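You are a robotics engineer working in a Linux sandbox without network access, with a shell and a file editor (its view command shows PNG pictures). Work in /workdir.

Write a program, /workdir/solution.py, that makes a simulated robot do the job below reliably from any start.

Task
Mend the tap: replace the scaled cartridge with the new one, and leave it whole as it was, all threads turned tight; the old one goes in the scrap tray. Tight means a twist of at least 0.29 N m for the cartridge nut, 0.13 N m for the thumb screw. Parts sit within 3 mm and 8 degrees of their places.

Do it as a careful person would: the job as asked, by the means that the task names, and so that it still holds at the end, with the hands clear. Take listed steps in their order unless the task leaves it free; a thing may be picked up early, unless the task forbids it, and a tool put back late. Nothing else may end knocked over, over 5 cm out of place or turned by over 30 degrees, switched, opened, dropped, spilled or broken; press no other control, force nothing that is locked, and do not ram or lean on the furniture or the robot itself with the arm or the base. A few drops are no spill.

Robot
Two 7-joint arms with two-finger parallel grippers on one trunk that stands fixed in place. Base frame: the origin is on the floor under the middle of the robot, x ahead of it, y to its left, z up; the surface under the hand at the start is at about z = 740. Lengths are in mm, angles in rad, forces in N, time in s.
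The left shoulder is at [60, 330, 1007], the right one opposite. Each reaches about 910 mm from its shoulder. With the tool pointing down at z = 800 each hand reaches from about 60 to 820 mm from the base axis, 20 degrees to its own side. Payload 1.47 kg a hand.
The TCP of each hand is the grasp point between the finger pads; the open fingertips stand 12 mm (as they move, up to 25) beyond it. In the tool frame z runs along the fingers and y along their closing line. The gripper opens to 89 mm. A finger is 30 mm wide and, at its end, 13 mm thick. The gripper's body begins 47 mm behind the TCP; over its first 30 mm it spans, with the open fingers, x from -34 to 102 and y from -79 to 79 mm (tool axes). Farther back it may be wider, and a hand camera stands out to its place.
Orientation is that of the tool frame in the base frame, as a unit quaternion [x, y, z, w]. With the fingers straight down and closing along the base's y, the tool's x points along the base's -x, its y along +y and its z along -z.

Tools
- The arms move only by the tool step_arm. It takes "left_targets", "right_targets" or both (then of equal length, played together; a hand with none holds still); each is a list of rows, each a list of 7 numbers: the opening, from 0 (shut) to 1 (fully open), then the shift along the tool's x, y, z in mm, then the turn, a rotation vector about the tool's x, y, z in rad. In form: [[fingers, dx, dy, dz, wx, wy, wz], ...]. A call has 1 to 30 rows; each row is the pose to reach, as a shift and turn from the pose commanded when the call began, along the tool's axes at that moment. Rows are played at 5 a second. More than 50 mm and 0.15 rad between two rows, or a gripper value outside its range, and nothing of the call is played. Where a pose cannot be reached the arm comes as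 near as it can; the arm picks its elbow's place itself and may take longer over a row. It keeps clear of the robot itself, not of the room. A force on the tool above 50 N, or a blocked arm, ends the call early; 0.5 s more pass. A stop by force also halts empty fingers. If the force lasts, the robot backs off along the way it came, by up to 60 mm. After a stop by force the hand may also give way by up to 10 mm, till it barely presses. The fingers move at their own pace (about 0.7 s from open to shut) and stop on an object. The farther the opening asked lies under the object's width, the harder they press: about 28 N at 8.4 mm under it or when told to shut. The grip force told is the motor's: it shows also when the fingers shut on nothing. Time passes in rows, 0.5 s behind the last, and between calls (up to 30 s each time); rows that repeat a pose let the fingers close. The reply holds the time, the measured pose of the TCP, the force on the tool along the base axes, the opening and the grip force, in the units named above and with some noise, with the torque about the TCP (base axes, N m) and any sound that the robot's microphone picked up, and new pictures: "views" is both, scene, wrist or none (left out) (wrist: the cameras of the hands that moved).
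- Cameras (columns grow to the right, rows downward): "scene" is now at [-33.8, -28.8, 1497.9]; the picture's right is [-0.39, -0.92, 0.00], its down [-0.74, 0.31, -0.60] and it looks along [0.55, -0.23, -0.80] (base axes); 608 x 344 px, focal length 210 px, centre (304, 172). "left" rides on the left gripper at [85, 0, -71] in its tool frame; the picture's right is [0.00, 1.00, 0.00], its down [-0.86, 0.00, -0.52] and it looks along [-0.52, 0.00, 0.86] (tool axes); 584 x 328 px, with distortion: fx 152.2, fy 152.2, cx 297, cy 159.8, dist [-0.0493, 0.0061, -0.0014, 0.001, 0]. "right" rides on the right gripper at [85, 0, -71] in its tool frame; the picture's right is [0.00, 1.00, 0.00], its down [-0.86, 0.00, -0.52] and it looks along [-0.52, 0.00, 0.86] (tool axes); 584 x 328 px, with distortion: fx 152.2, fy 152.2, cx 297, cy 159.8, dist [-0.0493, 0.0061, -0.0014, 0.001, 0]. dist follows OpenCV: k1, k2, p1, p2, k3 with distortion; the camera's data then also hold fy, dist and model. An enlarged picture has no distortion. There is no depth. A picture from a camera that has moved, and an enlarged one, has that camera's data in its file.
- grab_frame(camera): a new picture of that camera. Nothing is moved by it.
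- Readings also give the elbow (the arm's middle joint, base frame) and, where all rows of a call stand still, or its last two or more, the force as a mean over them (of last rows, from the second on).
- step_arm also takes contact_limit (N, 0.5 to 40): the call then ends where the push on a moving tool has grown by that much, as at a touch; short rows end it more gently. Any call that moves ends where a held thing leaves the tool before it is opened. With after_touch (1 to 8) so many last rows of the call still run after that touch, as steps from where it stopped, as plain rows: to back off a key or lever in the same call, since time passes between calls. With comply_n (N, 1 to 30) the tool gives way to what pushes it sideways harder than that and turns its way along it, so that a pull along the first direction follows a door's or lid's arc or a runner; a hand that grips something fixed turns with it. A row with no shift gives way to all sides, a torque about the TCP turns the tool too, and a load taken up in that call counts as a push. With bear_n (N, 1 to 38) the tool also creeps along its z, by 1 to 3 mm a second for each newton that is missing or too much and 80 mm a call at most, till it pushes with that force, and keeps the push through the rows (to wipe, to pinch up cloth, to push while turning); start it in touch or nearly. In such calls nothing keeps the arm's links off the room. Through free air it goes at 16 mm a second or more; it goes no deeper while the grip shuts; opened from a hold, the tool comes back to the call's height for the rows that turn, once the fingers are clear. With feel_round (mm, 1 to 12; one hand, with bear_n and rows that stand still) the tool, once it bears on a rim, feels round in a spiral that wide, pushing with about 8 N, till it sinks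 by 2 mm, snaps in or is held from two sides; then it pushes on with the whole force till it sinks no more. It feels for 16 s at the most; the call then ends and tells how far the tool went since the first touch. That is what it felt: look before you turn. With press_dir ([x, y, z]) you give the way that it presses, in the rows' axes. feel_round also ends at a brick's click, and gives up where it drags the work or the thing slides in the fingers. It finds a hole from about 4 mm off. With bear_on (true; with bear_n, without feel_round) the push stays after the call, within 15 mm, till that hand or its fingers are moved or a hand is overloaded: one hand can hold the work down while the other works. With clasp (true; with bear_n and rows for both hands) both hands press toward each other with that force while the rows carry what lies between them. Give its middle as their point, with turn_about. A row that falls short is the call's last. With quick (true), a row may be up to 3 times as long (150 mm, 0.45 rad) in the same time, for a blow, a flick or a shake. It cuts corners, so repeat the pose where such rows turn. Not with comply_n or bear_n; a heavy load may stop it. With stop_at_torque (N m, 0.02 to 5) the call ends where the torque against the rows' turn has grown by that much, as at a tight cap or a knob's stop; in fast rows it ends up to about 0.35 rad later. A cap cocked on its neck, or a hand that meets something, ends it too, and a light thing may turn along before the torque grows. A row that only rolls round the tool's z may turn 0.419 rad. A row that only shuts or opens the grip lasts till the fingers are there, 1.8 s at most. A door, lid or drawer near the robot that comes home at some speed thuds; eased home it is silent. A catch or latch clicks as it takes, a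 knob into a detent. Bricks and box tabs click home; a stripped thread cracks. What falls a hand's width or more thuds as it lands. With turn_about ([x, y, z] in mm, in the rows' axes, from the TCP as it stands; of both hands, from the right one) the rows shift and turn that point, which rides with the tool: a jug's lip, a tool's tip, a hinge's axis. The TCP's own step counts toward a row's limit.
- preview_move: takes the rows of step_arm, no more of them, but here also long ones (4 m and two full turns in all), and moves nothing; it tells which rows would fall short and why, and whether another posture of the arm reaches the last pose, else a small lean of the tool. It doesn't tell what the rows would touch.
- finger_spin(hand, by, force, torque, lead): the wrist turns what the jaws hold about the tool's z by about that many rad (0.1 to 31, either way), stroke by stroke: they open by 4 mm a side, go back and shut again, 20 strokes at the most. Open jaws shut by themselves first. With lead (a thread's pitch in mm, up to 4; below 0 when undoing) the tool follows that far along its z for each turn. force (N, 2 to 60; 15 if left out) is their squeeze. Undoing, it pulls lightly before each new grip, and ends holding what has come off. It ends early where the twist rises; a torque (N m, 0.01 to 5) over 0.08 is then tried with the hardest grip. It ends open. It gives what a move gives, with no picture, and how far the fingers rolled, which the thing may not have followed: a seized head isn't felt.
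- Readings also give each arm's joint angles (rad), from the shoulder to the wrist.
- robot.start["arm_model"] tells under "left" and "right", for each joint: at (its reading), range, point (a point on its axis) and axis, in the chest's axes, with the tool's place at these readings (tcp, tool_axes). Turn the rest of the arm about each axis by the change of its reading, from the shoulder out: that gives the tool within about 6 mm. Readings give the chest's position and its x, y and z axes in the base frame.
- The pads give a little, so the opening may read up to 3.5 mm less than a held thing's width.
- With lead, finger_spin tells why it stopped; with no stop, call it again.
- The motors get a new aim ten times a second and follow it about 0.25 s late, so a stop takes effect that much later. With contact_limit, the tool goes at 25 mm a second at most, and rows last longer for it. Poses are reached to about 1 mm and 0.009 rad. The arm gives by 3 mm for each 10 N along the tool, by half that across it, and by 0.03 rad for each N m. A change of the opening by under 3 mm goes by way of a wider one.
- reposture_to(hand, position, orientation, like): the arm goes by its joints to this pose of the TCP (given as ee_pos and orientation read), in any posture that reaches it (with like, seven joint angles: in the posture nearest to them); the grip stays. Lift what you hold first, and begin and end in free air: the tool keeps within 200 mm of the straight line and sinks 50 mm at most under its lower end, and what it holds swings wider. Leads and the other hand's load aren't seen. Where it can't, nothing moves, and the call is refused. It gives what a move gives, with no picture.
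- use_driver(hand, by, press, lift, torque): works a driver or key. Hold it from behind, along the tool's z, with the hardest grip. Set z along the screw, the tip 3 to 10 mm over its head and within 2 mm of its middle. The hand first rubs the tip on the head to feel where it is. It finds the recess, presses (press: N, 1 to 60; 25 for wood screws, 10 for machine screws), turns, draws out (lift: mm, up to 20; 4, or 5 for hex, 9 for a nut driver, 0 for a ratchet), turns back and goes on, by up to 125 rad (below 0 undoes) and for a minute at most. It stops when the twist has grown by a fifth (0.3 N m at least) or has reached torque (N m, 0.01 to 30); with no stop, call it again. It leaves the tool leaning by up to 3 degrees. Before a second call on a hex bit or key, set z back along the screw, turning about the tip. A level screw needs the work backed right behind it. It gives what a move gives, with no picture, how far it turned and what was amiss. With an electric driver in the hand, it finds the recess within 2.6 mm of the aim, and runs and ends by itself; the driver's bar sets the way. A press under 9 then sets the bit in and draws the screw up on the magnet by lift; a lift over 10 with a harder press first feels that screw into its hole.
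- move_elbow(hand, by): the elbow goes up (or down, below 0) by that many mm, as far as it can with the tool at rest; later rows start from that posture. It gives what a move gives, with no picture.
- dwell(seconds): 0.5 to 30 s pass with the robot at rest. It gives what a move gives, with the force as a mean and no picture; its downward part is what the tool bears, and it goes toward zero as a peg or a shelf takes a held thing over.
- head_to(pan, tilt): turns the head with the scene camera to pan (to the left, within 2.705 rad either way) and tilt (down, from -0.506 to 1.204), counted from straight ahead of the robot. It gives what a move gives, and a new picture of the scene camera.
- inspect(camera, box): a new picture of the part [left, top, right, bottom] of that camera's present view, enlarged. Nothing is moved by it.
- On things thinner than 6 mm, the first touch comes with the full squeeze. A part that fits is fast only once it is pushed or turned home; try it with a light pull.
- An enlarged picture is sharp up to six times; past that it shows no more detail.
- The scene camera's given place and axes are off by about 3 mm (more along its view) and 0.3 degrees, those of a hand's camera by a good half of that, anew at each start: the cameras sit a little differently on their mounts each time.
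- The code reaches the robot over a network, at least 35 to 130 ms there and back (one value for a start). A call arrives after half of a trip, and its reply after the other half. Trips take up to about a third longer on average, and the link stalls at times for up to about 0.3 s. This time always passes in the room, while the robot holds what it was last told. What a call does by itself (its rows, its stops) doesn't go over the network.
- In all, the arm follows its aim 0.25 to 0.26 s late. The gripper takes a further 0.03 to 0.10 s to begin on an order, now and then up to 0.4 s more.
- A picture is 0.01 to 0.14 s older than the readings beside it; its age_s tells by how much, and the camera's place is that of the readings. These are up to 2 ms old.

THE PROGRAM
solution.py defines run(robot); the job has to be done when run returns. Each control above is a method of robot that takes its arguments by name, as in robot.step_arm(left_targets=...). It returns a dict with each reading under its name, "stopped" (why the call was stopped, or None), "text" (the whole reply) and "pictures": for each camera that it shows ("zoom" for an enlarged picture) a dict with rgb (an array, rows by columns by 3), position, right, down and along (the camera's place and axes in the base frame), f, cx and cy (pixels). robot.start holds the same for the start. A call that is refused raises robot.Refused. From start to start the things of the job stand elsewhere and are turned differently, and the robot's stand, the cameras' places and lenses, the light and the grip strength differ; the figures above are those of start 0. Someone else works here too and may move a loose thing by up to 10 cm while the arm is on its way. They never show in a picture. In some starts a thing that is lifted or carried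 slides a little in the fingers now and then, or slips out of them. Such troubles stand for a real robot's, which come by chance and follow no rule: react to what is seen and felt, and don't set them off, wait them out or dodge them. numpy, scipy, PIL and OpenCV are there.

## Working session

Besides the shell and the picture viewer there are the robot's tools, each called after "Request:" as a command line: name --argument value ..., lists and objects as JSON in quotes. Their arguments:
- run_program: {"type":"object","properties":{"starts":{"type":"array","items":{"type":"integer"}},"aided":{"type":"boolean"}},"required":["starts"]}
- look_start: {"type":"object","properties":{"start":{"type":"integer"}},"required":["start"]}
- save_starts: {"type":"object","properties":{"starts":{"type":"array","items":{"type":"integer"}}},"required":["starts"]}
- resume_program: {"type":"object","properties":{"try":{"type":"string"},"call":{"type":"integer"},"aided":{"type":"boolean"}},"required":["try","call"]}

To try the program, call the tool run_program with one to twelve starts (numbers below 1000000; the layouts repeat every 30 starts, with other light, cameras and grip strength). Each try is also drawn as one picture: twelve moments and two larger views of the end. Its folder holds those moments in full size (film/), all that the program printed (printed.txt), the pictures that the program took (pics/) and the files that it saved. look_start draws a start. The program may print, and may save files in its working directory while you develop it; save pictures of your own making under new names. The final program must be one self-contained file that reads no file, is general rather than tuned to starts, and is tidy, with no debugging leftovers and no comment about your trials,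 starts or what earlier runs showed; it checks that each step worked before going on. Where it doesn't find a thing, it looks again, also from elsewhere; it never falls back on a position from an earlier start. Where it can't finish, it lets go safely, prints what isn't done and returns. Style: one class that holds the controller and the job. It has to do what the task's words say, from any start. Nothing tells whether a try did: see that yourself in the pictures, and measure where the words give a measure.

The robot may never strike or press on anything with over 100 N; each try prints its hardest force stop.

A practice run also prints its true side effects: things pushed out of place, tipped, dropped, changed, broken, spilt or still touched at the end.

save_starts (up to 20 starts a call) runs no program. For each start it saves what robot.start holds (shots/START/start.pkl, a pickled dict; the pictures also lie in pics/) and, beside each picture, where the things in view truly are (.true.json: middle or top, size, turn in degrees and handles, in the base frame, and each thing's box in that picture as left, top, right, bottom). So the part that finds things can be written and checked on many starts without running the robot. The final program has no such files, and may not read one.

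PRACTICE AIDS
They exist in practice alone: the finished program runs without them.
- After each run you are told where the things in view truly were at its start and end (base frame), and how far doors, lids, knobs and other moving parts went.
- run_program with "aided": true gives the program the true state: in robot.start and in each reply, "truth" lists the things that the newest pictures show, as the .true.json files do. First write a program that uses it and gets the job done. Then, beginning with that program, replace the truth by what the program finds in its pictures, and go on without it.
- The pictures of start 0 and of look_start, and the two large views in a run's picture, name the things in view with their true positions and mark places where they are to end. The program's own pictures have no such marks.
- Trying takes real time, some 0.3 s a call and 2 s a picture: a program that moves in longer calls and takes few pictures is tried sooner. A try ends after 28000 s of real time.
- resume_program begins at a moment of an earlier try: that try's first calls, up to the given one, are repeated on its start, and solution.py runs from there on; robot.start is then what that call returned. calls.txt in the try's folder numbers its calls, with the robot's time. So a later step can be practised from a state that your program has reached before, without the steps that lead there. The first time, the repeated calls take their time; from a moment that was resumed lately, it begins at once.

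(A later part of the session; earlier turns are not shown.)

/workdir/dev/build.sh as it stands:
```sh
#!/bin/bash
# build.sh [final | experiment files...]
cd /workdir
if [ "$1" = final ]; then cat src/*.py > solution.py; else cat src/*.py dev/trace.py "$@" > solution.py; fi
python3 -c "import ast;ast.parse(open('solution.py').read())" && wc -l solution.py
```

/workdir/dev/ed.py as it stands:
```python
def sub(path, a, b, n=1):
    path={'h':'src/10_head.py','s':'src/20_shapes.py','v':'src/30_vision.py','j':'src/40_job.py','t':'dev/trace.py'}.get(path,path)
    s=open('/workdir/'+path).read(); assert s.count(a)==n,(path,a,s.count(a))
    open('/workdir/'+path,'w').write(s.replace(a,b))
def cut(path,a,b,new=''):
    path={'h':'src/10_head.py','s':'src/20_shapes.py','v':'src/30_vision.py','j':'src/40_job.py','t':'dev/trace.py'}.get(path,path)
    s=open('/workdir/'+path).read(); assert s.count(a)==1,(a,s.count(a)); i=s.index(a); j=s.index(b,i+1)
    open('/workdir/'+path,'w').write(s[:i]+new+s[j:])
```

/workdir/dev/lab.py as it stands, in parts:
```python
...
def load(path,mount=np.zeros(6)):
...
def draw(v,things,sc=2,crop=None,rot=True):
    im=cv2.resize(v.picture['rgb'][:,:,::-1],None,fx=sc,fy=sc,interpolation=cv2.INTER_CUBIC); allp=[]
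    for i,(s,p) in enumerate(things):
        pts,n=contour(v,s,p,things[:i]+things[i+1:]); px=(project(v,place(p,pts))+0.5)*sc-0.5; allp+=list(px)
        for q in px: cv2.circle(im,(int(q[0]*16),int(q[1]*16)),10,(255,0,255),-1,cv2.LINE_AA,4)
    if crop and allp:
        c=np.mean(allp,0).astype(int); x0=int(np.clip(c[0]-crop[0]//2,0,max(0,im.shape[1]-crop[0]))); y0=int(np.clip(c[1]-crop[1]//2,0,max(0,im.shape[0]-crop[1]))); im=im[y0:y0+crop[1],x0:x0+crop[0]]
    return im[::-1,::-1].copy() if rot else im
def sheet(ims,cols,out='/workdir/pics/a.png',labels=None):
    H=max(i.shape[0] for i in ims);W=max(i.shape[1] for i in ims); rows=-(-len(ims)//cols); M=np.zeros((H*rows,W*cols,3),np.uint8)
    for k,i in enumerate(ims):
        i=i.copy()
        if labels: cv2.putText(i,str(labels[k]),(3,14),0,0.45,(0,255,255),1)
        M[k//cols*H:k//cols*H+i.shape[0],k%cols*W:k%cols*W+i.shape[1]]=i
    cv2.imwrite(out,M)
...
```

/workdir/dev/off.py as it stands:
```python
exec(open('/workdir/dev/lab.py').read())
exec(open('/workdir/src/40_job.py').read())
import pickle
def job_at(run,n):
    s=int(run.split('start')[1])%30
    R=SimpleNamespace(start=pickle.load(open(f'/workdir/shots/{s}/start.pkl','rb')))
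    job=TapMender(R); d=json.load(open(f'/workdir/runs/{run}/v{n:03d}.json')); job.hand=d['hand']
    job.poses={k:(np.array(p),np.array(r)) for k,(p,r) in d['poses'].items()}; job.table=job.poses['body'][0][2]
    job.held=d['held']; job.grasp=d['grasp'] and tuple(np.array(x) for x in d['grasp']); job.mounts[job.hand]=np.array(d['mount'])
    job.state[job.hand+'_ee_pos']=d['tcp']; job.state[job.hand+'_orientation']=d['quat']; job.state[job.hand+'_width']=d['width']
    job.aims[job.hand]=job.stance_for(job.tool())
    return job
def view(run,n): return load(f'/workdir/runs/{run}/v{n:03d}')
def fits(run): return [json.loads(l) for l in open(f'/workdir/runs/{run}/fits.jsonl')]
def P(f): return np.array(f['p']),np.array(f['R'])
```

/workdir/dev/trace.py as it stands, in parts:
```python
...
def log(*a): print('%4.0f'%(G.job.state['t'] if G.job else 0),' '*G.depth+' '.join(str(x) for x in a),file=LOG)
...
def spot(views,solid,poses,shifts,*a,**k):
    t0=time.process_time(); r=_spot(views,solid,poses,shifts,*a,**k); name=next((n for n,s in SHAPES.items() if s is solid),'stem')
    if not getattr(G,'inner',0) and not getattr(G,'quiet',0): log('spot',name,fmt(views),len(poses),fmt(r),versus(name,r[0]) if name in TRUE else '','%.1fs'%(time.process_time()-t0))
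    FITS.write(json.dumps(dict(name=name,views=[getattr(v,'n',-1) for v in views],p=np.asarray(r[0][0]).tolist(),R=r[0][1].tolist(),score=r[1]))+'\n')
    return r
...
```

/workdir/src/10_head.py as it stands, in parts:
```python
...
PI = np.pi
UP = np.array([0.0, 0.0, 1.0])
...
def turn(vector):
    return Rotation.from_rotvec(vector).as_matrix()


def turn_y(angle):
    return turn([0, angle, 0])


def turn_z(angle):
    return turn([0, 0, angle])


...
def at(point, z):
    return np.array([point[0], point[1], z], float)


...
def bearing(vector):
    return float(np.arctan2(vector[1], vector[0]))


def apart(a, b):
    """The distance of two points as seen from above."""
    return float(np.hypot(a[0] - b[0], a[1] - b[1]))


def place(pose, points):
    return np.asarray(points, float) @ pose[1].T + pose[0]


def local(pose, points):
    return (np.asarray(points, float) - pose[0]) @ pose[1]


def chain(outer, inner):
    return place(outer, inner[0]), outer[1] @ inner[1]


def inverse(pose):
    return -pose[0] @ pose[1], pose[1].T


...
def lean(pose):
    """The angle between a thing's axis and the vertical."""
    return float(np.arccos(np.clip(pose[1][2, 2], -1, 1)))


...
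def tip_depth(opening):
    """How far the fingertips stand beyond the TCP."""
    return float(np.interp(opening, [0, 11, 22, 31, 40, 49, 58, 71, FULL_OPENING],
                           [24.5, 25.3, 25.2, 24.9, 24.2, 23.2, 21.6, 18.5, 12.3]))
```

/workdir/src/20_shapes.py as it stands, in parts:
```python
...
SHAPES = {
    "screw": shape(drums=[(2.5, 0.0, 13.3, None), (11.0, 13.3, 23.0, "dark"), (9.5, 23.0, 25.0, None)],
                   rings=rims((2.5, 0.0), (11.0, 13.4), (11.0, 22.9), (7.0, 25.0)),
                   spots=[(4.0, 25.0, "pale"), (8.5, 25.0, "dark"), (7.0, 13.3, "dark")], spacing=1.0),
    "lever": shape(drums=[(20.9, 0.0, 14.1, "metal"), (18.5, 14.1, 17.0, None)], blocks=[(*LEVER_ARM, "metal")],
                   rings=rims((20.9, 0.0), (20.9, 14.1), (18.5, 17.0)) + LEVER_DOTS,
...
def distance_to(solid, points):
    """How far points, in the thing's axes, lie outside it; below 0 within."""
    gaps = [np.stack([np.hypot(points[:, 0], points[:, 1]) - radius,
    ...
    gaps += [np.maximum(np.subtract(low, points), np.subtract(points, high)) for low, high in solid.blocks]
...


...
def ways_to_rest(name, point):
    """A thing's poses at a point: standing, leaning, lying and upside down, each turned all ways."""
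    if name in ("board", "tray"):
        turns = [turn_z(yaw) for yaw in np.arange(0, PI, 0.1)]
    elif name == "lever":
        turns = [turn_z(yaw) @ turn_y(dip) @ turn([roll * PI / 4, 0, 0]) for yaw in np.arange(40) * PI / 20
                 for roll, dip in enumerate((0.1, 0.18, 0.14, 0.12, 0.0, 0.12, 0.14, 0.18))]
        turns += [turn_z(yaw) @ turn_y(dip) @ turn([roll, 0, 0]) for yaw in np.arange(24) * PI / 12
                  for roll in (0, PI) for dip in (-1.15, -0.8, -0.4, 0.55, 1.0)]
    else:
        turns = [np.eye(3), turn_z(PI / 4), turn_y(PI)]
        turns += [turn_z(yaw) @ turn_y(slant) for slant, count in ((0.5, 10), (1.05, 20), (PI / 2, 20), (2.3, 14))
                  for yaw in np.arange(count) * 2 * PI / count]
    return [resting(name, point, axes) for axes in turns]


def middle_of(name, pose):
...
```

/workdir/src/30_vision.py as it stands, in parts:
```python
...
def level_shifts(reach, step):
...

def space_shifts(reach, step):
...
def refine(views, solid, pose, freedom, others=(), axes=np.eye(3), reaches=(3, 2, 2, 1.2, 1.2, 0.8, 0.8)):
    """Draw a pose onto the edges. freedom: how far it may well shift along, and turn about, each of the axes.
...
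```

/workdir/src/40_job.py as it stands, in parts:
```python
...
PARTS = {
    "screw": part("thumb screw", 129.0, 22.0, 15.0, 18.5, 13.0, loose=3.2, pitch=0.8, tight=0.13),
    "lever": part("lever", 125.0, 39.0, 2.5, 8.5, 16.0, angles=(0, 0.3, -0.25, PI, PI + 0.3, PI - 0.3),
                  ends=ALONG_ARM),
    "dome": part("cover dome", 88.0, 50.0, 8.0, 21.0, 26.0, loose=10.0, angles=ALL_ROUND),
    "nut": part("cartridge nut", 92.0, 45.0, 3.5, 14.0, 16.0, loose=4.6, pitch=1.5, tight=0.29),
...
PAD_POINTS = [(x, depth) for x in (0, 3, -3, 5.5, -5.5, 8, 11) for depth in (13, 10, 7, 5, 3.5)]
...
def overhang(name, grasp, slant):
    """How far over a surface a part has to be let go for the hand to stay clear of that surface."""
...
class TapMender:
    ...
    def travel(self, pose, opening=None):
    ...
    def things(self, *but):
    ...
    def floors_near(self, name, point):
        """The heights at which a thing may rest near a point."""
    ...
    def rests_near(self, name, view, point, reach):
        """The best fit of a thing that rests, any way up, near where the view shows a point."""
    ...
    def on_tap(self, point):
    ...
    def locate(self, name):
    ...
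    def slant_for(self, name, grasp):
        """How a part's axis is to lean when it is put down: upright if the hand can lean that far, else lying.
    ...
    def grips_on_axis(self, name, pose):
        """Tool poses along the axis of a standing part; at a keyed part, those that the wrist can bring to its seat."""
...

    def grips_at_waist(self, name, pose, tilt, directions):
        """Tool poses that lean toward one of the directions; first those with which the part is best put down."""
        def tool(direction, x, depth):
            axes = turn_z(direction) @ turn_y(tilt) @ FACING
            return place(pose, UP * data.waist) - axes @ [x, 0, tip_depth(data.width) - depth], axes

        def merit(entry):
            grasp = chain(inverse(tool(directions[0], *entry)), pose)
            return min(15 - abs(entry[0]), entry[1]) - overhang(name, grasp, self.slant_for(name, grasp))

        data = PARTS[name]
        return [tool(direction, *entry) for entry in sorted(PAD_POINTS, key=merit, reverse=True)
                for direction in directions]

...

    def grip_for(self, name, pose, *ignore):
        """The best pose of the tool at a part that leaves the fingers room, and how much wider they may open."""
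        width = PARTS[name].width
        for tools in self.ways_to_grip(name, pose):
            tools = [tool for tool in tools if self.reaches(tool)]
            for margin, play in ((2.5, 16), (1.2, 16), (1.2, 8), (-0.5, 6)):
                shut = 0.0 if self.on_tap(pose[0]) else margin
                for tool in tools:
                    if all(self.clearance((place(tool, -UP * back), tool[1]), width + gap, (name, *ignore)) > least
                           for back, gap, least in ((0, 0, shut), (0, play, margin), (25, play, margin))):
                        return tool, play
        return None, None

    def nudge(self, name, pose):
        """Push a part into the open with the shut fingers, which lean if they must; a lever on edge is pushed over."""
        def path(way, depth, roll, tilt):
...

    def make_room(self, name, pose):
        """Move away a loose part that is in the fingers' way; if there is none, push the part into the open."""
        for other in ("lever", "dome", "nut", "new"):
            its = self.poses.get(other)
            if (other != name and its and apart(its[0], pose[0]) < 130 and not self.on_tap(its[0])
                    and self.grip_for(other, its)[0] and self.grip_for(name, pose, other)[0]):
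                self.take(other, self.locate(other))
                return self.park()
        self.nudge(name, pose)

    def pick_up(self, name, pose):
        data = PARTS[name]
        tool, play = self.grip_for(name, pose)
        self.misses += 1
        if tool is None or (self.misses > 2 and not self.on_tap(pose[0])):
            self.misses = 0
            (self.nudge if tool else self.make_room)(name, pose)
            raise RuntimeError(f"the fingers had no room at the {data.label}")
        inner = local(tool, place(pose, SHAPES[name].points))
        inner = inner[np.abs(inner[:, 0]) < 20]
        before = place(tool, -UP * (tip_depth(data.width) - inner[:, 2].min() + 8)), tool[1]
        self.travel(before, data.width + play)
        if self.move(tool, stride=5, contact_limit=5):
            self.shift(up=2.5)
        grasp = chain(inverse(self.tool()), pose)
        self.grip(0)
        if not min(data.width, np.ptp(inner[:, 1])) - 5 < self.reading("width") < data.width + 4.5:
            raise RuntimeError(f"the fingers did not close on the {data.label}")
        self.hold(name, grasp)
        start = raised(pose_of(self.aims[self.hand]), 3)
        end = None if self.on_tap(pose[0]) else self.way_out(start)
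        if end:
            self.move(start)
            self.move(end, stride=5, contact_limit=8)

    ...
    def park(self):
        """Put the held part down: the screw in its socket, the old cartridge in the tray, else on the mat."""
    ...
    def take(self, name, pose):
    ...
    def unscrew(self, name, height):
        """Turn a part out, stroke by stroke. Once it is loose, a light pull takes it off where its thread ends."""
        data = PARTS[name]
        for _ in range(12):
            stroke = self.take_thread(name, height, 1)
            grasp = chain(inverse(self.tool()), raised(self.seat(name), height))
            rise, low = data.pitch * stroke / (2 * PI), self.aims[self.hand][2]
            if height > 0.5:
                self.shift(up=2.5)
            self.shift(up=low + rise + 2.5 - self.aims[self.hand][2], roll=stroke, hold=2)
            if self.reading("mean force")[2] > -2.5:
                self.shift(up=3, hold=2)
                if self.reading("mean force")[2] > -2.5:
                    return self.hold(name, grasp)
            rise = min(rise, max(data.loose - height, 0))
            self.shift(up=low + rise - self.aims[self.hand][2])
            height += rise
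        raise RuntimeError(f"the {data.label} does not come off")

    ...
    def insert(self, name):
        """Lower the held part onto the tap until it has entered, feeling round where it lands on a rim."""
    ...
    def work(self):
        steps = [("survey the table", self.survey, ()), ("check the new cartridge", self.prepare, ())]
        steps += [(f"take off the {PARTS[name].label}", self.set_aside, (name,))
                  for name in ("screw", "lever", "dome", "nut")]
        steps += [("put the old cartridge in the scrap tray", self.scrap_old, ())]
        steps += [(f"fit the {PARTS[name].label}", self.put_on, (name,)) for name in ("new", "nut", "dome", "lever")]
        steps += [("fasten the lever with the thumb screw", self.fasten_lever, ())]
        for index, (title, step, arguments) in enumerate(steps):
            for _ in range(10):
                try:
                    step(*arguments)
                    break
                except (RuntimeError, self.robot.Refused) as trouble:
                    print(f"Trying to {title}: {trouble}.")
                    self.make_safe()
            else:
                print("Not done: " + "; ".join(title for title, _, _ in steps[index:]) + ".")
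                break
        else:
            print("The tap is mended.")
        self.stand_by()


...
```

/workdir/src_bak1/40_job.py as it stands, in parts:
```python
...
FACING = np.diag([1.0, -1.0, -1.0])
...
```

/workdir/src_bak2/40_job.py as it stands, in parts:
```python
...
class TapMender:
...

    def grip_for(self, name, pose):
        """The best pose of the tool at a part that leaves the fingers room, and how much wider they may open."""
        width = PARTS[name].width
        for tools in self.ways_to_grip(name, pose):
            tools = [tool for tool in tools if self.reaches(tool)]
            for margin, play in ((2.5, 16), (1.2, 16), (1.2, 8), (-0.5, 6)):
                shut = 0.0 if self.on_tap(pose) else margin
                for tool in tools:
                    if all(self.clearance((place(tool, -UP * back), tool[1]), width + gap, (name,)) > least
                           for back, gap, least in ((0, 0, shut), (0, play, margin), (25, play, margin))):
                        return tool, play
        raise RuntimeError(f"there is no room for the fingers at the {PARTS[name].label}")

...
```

View /workdir/pics/a.png

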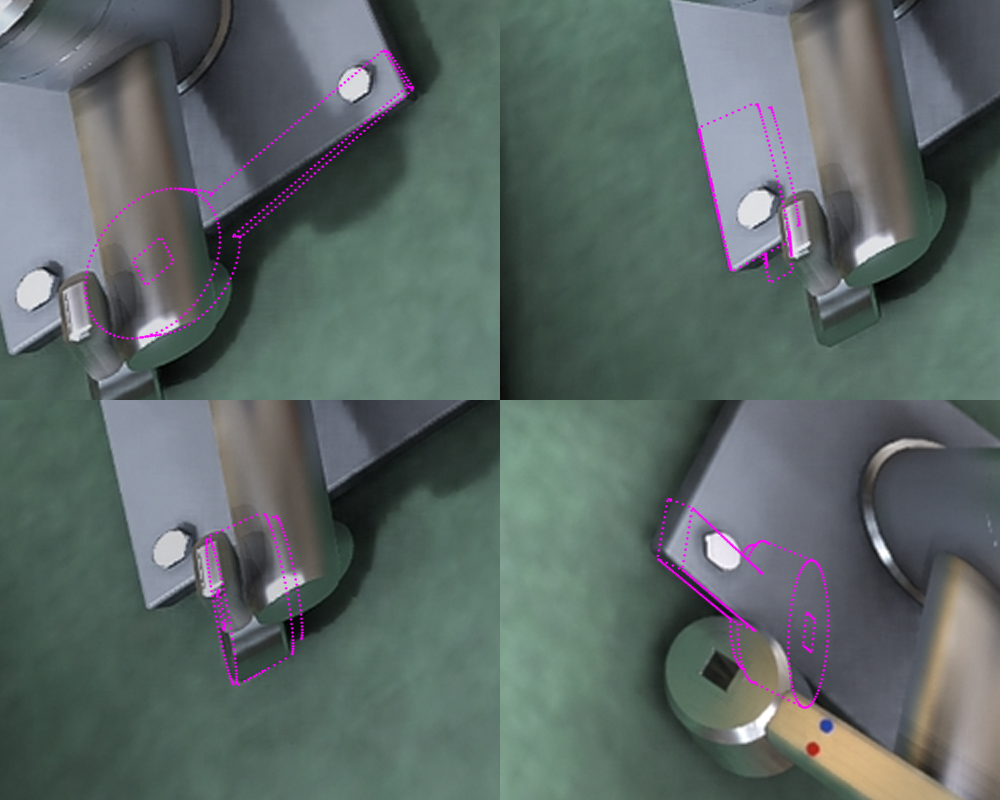

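```bash
cd /workdir; cat > /tmp/a.py <<'E'
exec(open('/workdir/dev/off.py').read())
import time
job=job_at('034_start106',123); job.last_seen['lever']=np.zeros(3); ims=[]
v=view('034_start106',123)
ray=v.camera[1]@np.r_[(v.size/2-v.centre)/v.focal,1]; p=v.camera[0]+ray*(job.table+18-v.camera[0][2])/ray[2]
for reach in (28,45):
    t0=time.time();pose,s=job.rests_near('lever',v,p,reach); print(place(pose,[34,0,8.5]),np.degrees(lean(pose)),s,time.time()-t0)
    ims.append(draw(v,[(SHAPES['lever'],pose)],sc=2,crop=(600,500)))
poses=[]
for yaw in np.arange(24)*PI/12:
    ax=turn_z(yaw)@turn_y(-1.13); poses.append((np.array([451,-28,792.])-ax@[34,0,8.5],ax))
pose,s=spot([v],SHAPES['lever'],poses,space_shifts(3,1.5),(3,3,3,.1,.1,.1),job.things('lever'));print(pose,s)
ims.append(draw(v,[(SHAPES['lever'],pose)],sc=2,crop=(600,500)))
for n in (116,118): ims.append(draw(view('034_start106',n),[(SHAPES['lever'],pose)],sc=2,crop=(600,500))); print(refine([view('034_start106',n)],SHAPES['lever'],pose,(1,1,1,.02,.02,.02),job.things('lever'))[1])
sheet(ims,3)
E
python3 /tmp/a.py; cat /tmp/mc1.txt
```

```text
[471.04  37.35 807.98] 112.82052144075193 0.18943071044622004 7.220128536224365
[488.33  37.49 807.99] 112.26489300496617 0.29274661918014844 10.616950273513794
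(array([451.06, -22.33, 757.38]), array([[-0.01,  1.  ,  0.09],
       [-0.44, -0.08,  0.9 ],
       [ 0.9 , -0.03,  0.43]])) 0.3906693913701473
0.31716620759104364
0.34729422876989274
nut up {'d': 3, 'g': 9}
nut down {'d': 2, 'g': 10}
nut lie {'g': 11, 'n': 1}
lever up {'g': 11, 'n': 1}
lever down {'d': 3, 'g': 6, 'n': 3}
dome up {'d': 3, 'g': 9}
dome down {'d': 3, 'g': 9}
dome lie {'g': 12}
screw lie {'-': 1, 'g': 3, 'n': 8} -(34,17)
```

View /workdir/pics/a.png

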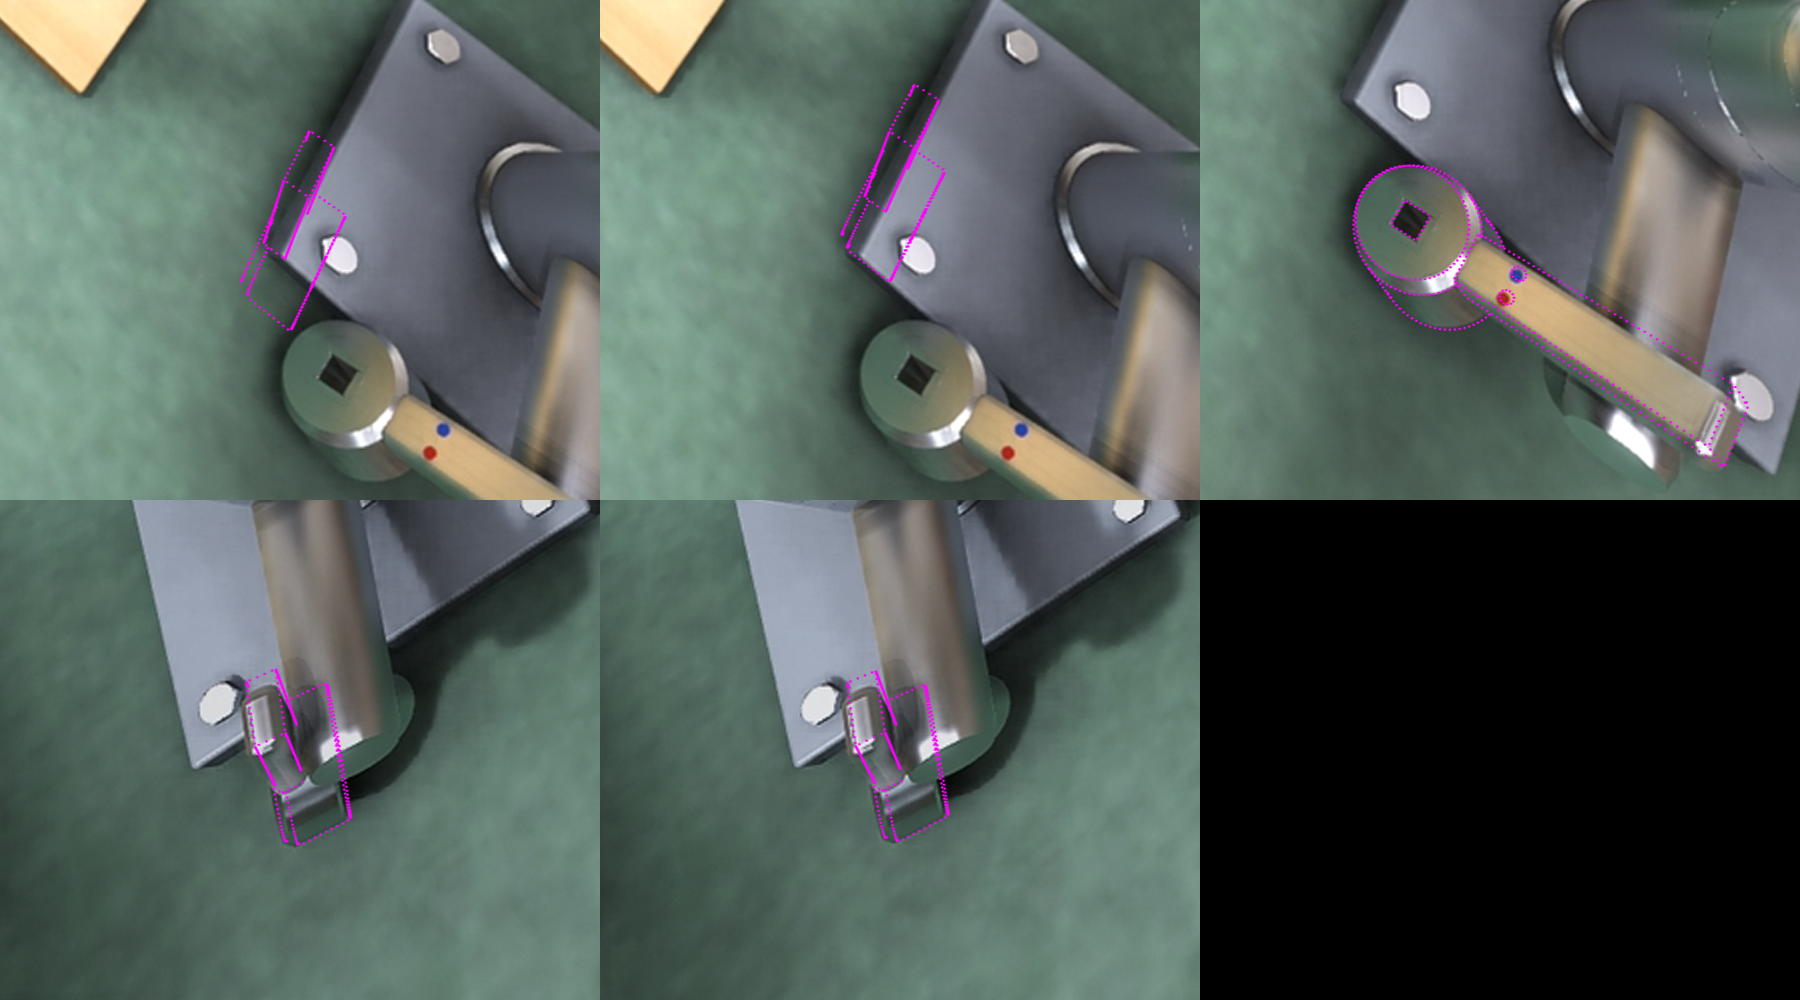

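```bash
cd /workdir; nproc; cat > dev/t50.py <<'E'
import os; os.environ['OMP_NUM_THREADS']='1'; os.environ['OPENBLAS_NUM_THREADS']='1'
exec(open('/workdir/dev/off.py').read())
import re,multiprocessing as mp
cv2.setNumThreads(1)
cases=[]
for f in sorted(glob.glob('/workdir/runs/03[0134]_*/log.txt')):
    run=f.split('/')[3]; seen={}
    for m in re.finditer(r'spot lever \[v(\d+)\] (320|640) ',open(f).read()):
        n=int(m[1]); d=json.load(open(f'/workdir/runs/{run}/v{n:03d}.json'))
        t=next((t for t in d.get('truth') or [] if t['name']=='tap lever'),None)
        if not t or t['centre'][2]>830 or d['tcp'][2]<950: continue
        v=view(run,n); ray=v.camera[1]@np.r_[(v.size/2-v.centre)/v.focal,1]; p=v.camera[0]+ray*(758-v.camera[0][2])/ray[2]
        k=tuple(t['centre'])
        if apart(p,t['centre'])<60 and seen.get(k,0)<3: seen[k]=seen.get(k,0)+1; cases.append((run,n,p,t))
full=ways_to_rest
def test(c):
    run,n,p,t=c; job=job_at(run,n); v=view(run,n); out=[]
    for keep,ax in ((320,1),(320,0.4),(999,0.4)):
        solid,eye,poses=SHAPES['lever'],v.camera[0],[]
        for floor in job.floors_near('lever',p):
            for pose in full('lever',at(p,floor))[:keep]:
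                centre=place(pose,solid.middle*[ax,1,1]); poses.append((pose[0]+eye+(p-eye)*(centre[2]-eye[2])/(p[2]-eye[2])-centre,pose[1]))
        pose,s=spot([v],solid,poses,level_shifts(28,2.5),(10,10,0.3,.1,.1,0.2),job.things('lever'),count=6)
        e=np.linalg.norm(place(pose,[34,0,8.5])-t['centre']); out.append((e,s))
    return out
with mp.Pool(min(8,os.cpu_count())) as P_: R=P_.map(test,cases)
for c,r in zip(cases,R): print(c[0],c[1],c[3]['tilt'],'off%d'%apart(c[2],c[3]['centre']),' | '.join('%3d %.2f'%x for x in r))
print([sum(r[i][0]<15 and r[i][1]>0.264 for r in R) for i in range(3)],len(R))
E
timeout 560 python3 dev/t50.py
```

```text
2
030_start61 31 90 off37   8 0.39 |   0 0.46 |   0 0.46
030_start61 32 90 off23   0 0.55 |  16 0.30 |  16 0.30
030_start61 41 90 off36   7 0.36 |   8 0.29 |   8 0.29
030_start62 140 179 off35  13 0.24 |   1 0.39 |   1 0.39
030_start62 142 179 off15   1 0.41 |   1 0.40 |   1 0.40
030_start62 155 160 off30  22 0.34 |  14 0.42 |  12 0.41
030_start62 164 160 off40  21 0.33 |  14 0.44 |   8 0.48
030_start62 165 160 off26  16 0.45 |   9 0.38 |   9 0.38
030_start62 196 160 off38  20 0.35 |  14 0.46 |  14 0.46
030_start62 197 160 off25  17 0.46 |   9 0.38 |   9 0.38
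030_start62 207 160 off36  19 0.47 |  18 0.48 |  18 0.48
030_start64 31 6 off29   2 0.42 |   0 0.56 |   0 0.56
030_start64 32 6 off14   1 0.55 |   4 0.34 |   4 0.34
030_start64 33 6 off53  46 0.30 |  11 0.35 |  11 0.35
030_start65 33 179 off39  10 0.26 |   2 0.63 |   2 0.63
030_start65 35 179 off30  18 0.37 |  19 0.19 |  46 0.25
030_start66 36 6 off28   2 0.48 |   1 0.63 |   1 0.63
030_start66 37 6 off11   1 0.64 |   1 0.38 |   1 0.38
030_start66 39 6 off50  41 0.35 |  43 0.34 |  43 0.34
030_start67 35 6 off41  17 0.26 |   3 0.48 |   3 0.48
030_start67 36 6 off18   2 0.48 |   3 0.47 |   3 0.47
030_start68 32 6 off23   0 0.53 |   1 0.44 |  49 0.45
030_start68 34 6 off18   2 0.51 |  15 0.26 |  50 0.47
030_start68 35 6 off59  38 0.26 |  37 0.24 |  54 0.40
030_start69 33 6 off48  17 0.33 |   1 0.67 |   1 0.67
030_start69 34 6 off8   1 0.66 |   1 0.66 |   1 0.66
030_start69 36 6 off32  13 0.28 |  29 0.28 |  29 0.22
030_start70 38 179 off37   3 0.28 |  10 0.38 |  23 0.39
030_start70 39 179 off14   1 0.44 |  11 0.29 |  23 0.35
031_start73 32 6 off51  22 0.20 |   2 0.46 |   2 0.46
031_start73 33 6 off9   2 0.46 |   3 0.52 |   3 0.52
031_start76 40 6 off19   6 0.26 |   5 0.29 |  29 0.43
031_start76 41 6 off28   6 0.40 |   3 0.25 |   3 0.25
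031_start77 55 7 off16   1 0.60 |  22 0.34 |  26 0.37
031_start78 33 90 off27  10 0.46 |  10 0.46 |  10 0.46
031_start78 35 90 off14  10 0.46 |  13 0.29 |  62 0.40
031_start80 43 6 off27   1 0.44 |   0 0.60 |   0 0.60
031_start80 44 6 off31   2 0.50 |   8 0.42 |   8 0.42
031_start81 33 6 off37   6 0.24 |   1 0.62 |   1 0.62
031_start81 35 6 off11   1 0.61 |   2 0.28 |  54 0.28
031_start81 37 6 off47  29 0.19 |  41 0.19 |  48 0.27
031_start82 76 179 off14   1 0.46 |   2 0.30 |   2 0.30
031_start82 77 179 off43  50 0.50 |  47 0.50 |  47 0.50
031_start82 83 179 off47  46 0.35 |  45 0.33 |  45 0.33
033_start87 31 178 off40  67 0.33 |   1 0.47 |   1 0.47
033_start87 47 179 off44   8 0.44 |   1 0.66 |   1 0.66
033_start87 49 179 off3   7 0.52 |   8 0.51 |   8 0.51
033_start87 51 179 off39  43 0.34 |  30 0.38 |  30 0.38
033_start87 59 179 off28   0 0.49 |   0 0.45 |   0 0.38
033_start87 61 179 off30   9 0.17 |  37 0.27 |  37 0.27
033_start88 48 92 off25  52 0.32 |  43 0.27 |   6 0.32
033_start88 49 92 off21  39 0.16 |  43 0.10 |  18 0.41
033_start88 50 92 off55  61 0.22 |  42 0.27 |  46 0.38
033_start91 47 6 off33  41 0.37 |  16 0.33 |  16 0.33
033_start91 48 6 off36  17 0.23 |  16 0.21 |  16 0.21
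033_start91 50 6 off36  23 0.32 |   0 0.64 |   0 0.64
033_start94 31 6 off24   1 0.40 |   2 0.55 |   2 0.55
033_start94 32 6 off16   2 0.51 |   9 0.36 |   9 0.32
033_start94 34 6 off56  53 0.25 |  12 0.27 |  12 0.27
033_start95 58 179 off39   6 0.37 |   2 0.56 |   2 0.56
033_start95 59 179 off2   2 0.55 |   1 0.45 |   1 0.45
033_start95 61 179 off41  40 0.27 |  40 0.28 |  44 0.33
033_start95 84 90 off33   8 0.31 |   6 0.45 |   6 0.45
033_start95 85 90 off36  43 0.31 |  15 0.27 |  55 0.31
033_start95 90 90 off39  12 0.35 |   8 0.39 |   8 0.39
033_start96 103 6 off23   1 0.52 |   2 0.43 |   2 0.43
033_start96 104 6 off30   1 0.54 |   9 0.33 |   9 0.33
034_start101 33 179 off26   1 0.41 |  16 0.40 |  16 0.40
034_start101 35 179 off14   1 0.45 |  18 0.20 |  52 0.27
034_start101 37 179 off54  39 0.23 |  38 0.22 |  58 0.28
034_start104 41 26 off11   4 0.37 |   5 0.40 |   5 0.40
034_start104 43 26 off43  17 0.24 |  12 0.24 |  12 0.24
034_start104 56 26 off33   5 0.30 |  47 0.32 |  47 0.32
034_start106 112 65 off8  41 0.21 |  51 0.19 |   2 0.27
034_start106 116 65 off23  54 0.20 |  56 0.33 |  47 0.49
034_start106 118 65 off26  46 0.10 |  43 0.08 |  27 0.57
034_start107 42 143 off23   4 0.35 |   4 0.34 |   4 0.34
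034_start107 43 143 off13   4 0.39 |  30 0.26 |  30 0.26
034_start107 45 143 off53  41 0.23 |   7 0.29 |   7 0.29
034_start98 110 87 off25  12 0.38 |   8 0.40 |   8 0.40
034_start98 120 87 off44  18 0.21 |   9 0.31 |  34 0.34
034_start98 121 87 off51  40 0.14 |  44 0.14 |  28 0.20
[np.int64(42), np.int64(51), np.int64(46)] 82
```

```bash
cd /workdir; python3 - <<'E'
import sys; sys.path.insert(0,'dev')
from ed import *
sub('s','''        turns += [turn_z(yaw) @ turn_y(dip) @ turn([roll, 0, 0]) for yaw in np.arange(24) * PI / 12
                  for roll in (0, PI) for dip in (-1.15, -0.8, -0.4, 0.55, 1.0)]
''','')
cut('j','    def grips_at_waist(','    def grip_for(','''    def grips_across(self, name, pose, tilt, directions, end=None):
        """Tool poses at a part's waist, or at an end, that lean toward one of the directions; first those with
        which the part is best put down."""
        def tool(direction, x, depth):
            axes = turn_z(direction) @ turn_y(tilt) @ FACING
            return place(pose, end or UP * data.waist) - axes @ [x, 0, tip_depth(data.width) - depth], axes

        def merit(entry):
            grasp = chain(inverse(tool(directions[0], *entry)), pose)
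            return min(15 - abs(entry[0]), entry[1]) - overhang(name, grasp, self.slant_for(name, grasp))

        data = PARTS[name]
        entries = [(0, 9), (0, 6)] if end else sorted(PAD_POINTS, key=merit, reverse=True)
        return [tool(direction, *entry) for entry in entries for direction in directions]

    def ways_to_grip(self, name, pose):
        """Lists of tool poses that hold a part, the best first. The left hand takes one that doesn't stand with
        a lean toward its top, so that it can be stood up. The later lists serve to get a part out of a tight place."""
        flat = not 0.45 < lean(pose) < 2.8
        if name == "lever" and abs(pose[1][2, 1]) > 0.35:
            return
        if flat:
            directions = [bearing(-pose[1][:, 0])] if name == "lever" else list(np.arange(12) * PI / 6)
        else:
            directions = [bearing(pose[1][:, 2])]
        either_way = directions if len(directions) > 1 else [directions[0], directions[0] + PI]
        if lean(pose) < 0.45:
            yield self.grips_on_axis(name, pose)
        elif self.hand == "left" and name != "old":
            yield self.grips_across(name, pose, 0.6, directions) + self.grips_across(name, pose, 0.48, directions)
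        if lean(pose) >= 0.45:
            yield self.grips_across(name, pose, 0.0, either_way)
        ends = PARTS[name].ends if name == "lever" or not flat else ()
        yield [tool for end in ends for tool in self.grips_across(name, pose, 0.0, either_way, end)]
        yield self.grips_across(name, pose, 0.6, either_way)
        yield [tool for end in ends for tool in self.grips_across(name, pose, 0.35, either_way, end)]

''')
cut('j','    def make_room(','    def pick_up(','''    def make_room(self, name, pose):
        """Move away the loose part that is nearest to the fingers; if none is near, push the part into the open."""
        gaps = {other: distance_to(SHAPES[other], local(its, [middle_of(name, pose)]))[0]
                for other, its in self.poses.items()
                if other in ("lever", "dome", "nut", "new") and other != name and not self.on_tap(its[0])}
        for other in sorted(gaps, key=gaps.get):
            if gaps[other] < 85 and self.grip_for(other, self.poses[other])[0]:
                self.take(other, self.locate(other))
                return self.park()
        self.nudge(name, pose)

''')
sub('j','def grip_for(self, name, pose, *ignore):','def grip_for(self, name, pose):')
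sub('j','width + gap, (name, *ignore)) > least','width + gap, (name,)) > least')
sub('j','            for _ in range(10):\n                try:','            for _ in range(12):\n                try:')
E
cat > /tmp/a.py <<'E'
exec(open('/workdir/dev/off.py').read())
import time
job=job_at('034_start97',60)
pose=job.poses['new']; t0=time.time()
print(job.grip_for('new',pose),time.time()-t0)
for n in('nut','dome'): print(n,job.grip_for(n,job.poses[n])[1]); job.poses.pop(n); r=job.grip_for('new',pose); print(r[0] and local(pose,r[0][0]),r[1])
E
python3 /tmp/a.py; cat /tmp/mc1.txt | tail -3; sed -n '/def pick_up/,/def hold/p' src/40_job.py
```

```text
((array([359.4 , -55.16, 772.91]), array([[-0.94,  0.35,  0.  ],
       [ 0.35,  0.94,  0.  ],
       [ 0.  ,  0.  , -1.  ]])), 6) 1.709019422531128
nut 16
[-10.71  11.43  55.97] 6
dome 16
[-12.76  13.62  65.97] 16
screw down {'-': 1, 'g': 6, 'n': 5} -(-27,-26)
new lie {'d': 3, 'g': 6, 'n': 3}
new up {'g': 12}
    def pick_up(self, name, pose):
        data = PARTS[name]
        tool, play = self.grip_for(name, pose)
        self.misses += 1
        if tool is None or (self.misses > 2 and not self.on_tap(pose[0])):
            self.misses = 0
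            (self.nudge if tool else self.make_room)(name, pose)
            raise RuntimeError(f"the fingers had no room at the {data.label}")
        inner = local(tool, place(pose, SHAPES[name].points))
        inner = inner[np.abs(inner[:, 0]) < 20]
        before = place(tool, -UP * (tip_depth(data.width) - inner[:, 2].min() + 8)), tool[1]
        self.travel(before, data.width + play)
        if self.move(tool, stride=5, contact_limit=5):
            self.shift(up=2.5)
        grasp = chain(inverse(self.tool()), pose)
        self.grip(0)
        if not min(data.width, np.ptp(inner[:, 1])) - 5 < self.reading("width") < data.width + 4.5:
            raise RuntimeError(f"the fingers did not close on the {data.label}")
        self.hold(name, grasp)
        start = raised(pose_of(self.aims[self.hand]), 3)
        end = None if self.on_tap(pose[0]) else self.way_out(start)
        if end:
            self.move(start)
            self.move(end, stride=5, contact_limit=8)

    def hold(self, name, grasp):
```

```bash
cd /workdir; python3 - <<'E'
import sys; sys.path.insert(0,'dev')
from ed import *
sub('j','''        inner = inner[np.abs(inner[:, 0]) < 20]
        before = place(tool, -UP * (tip_depth(data.width) - inner[:, 2].min() + 8)), tool[1]
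        self.travel(before, data.width + play)
''','''        top, narrowest = inner[np.abs(inner[:, 0]) < 20, 2].min(), np.ptp(inner[np.abs(inner[:, 0]) < 13, 1])
        self.travel((place(tool, -UP * (tip_depth(data.width) - top + 8)), tool[1]), data.width + play)
''')
sub('j','min(data.width, np.ptp(inner[:, 1])) - 5','min(data.width, narrowest) - 5')
E
cat dev/drop.py
```

```text
G.limit = 2100; G.rng = np.random.default_rng(); G.dropped = {}; G.chance = 0.035
_play = TapMender.play
def play(self, stances, **guards):
    if self.held and not guards and len(stances) > 4 and G.dropped.get(self.held, 0) < 1 and self.state['t'] < 1500:
        hit = np.flatnonzero(G.rng.random(min(len(stances), 27)) < G.chance)
        if len(hit):
            k = hit[0]; G.dropped[self.held] = G.dropped.get(self.held, 0) + 1; name = self.held
            batch = (list(stances) + stances[-1:] * 3)[:k + 2]; rows = self.rows(batch)
            for row in rows[k:]: row[0] = (PARTS[name].width + 8) / FULL_OPENING
            self.call("step_arm", **{f"{self.hand}_targets": rows}, views="none"); self.follow(batch[-1], True)
            self.call("dwell", seconds=1.5)
            note(self.robot.grab_frame(camera='scene')); t = G.truth[TRUE[name]]
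            log('DROP', name, 'from', place(self.tool(), self.grasp[0]), 'to', t['centre'], 'tilt', t['tilt'], 'tap', self.poses['body'][0])
            self.lose_part()
    return _play(self, stances, **guards)
TapMender.play = play
```

```bash
cd /workdir; sed -i 's/G.chance = 0.035/G.chance = 0.02/; s/self.state\[.t.\] < 1500/self.state["t"] < 1300/' dev/drop.py; dev/build.sh dev/drop.py; awk 'length>120' src/*.py
```

```text
1971 solution.py
```

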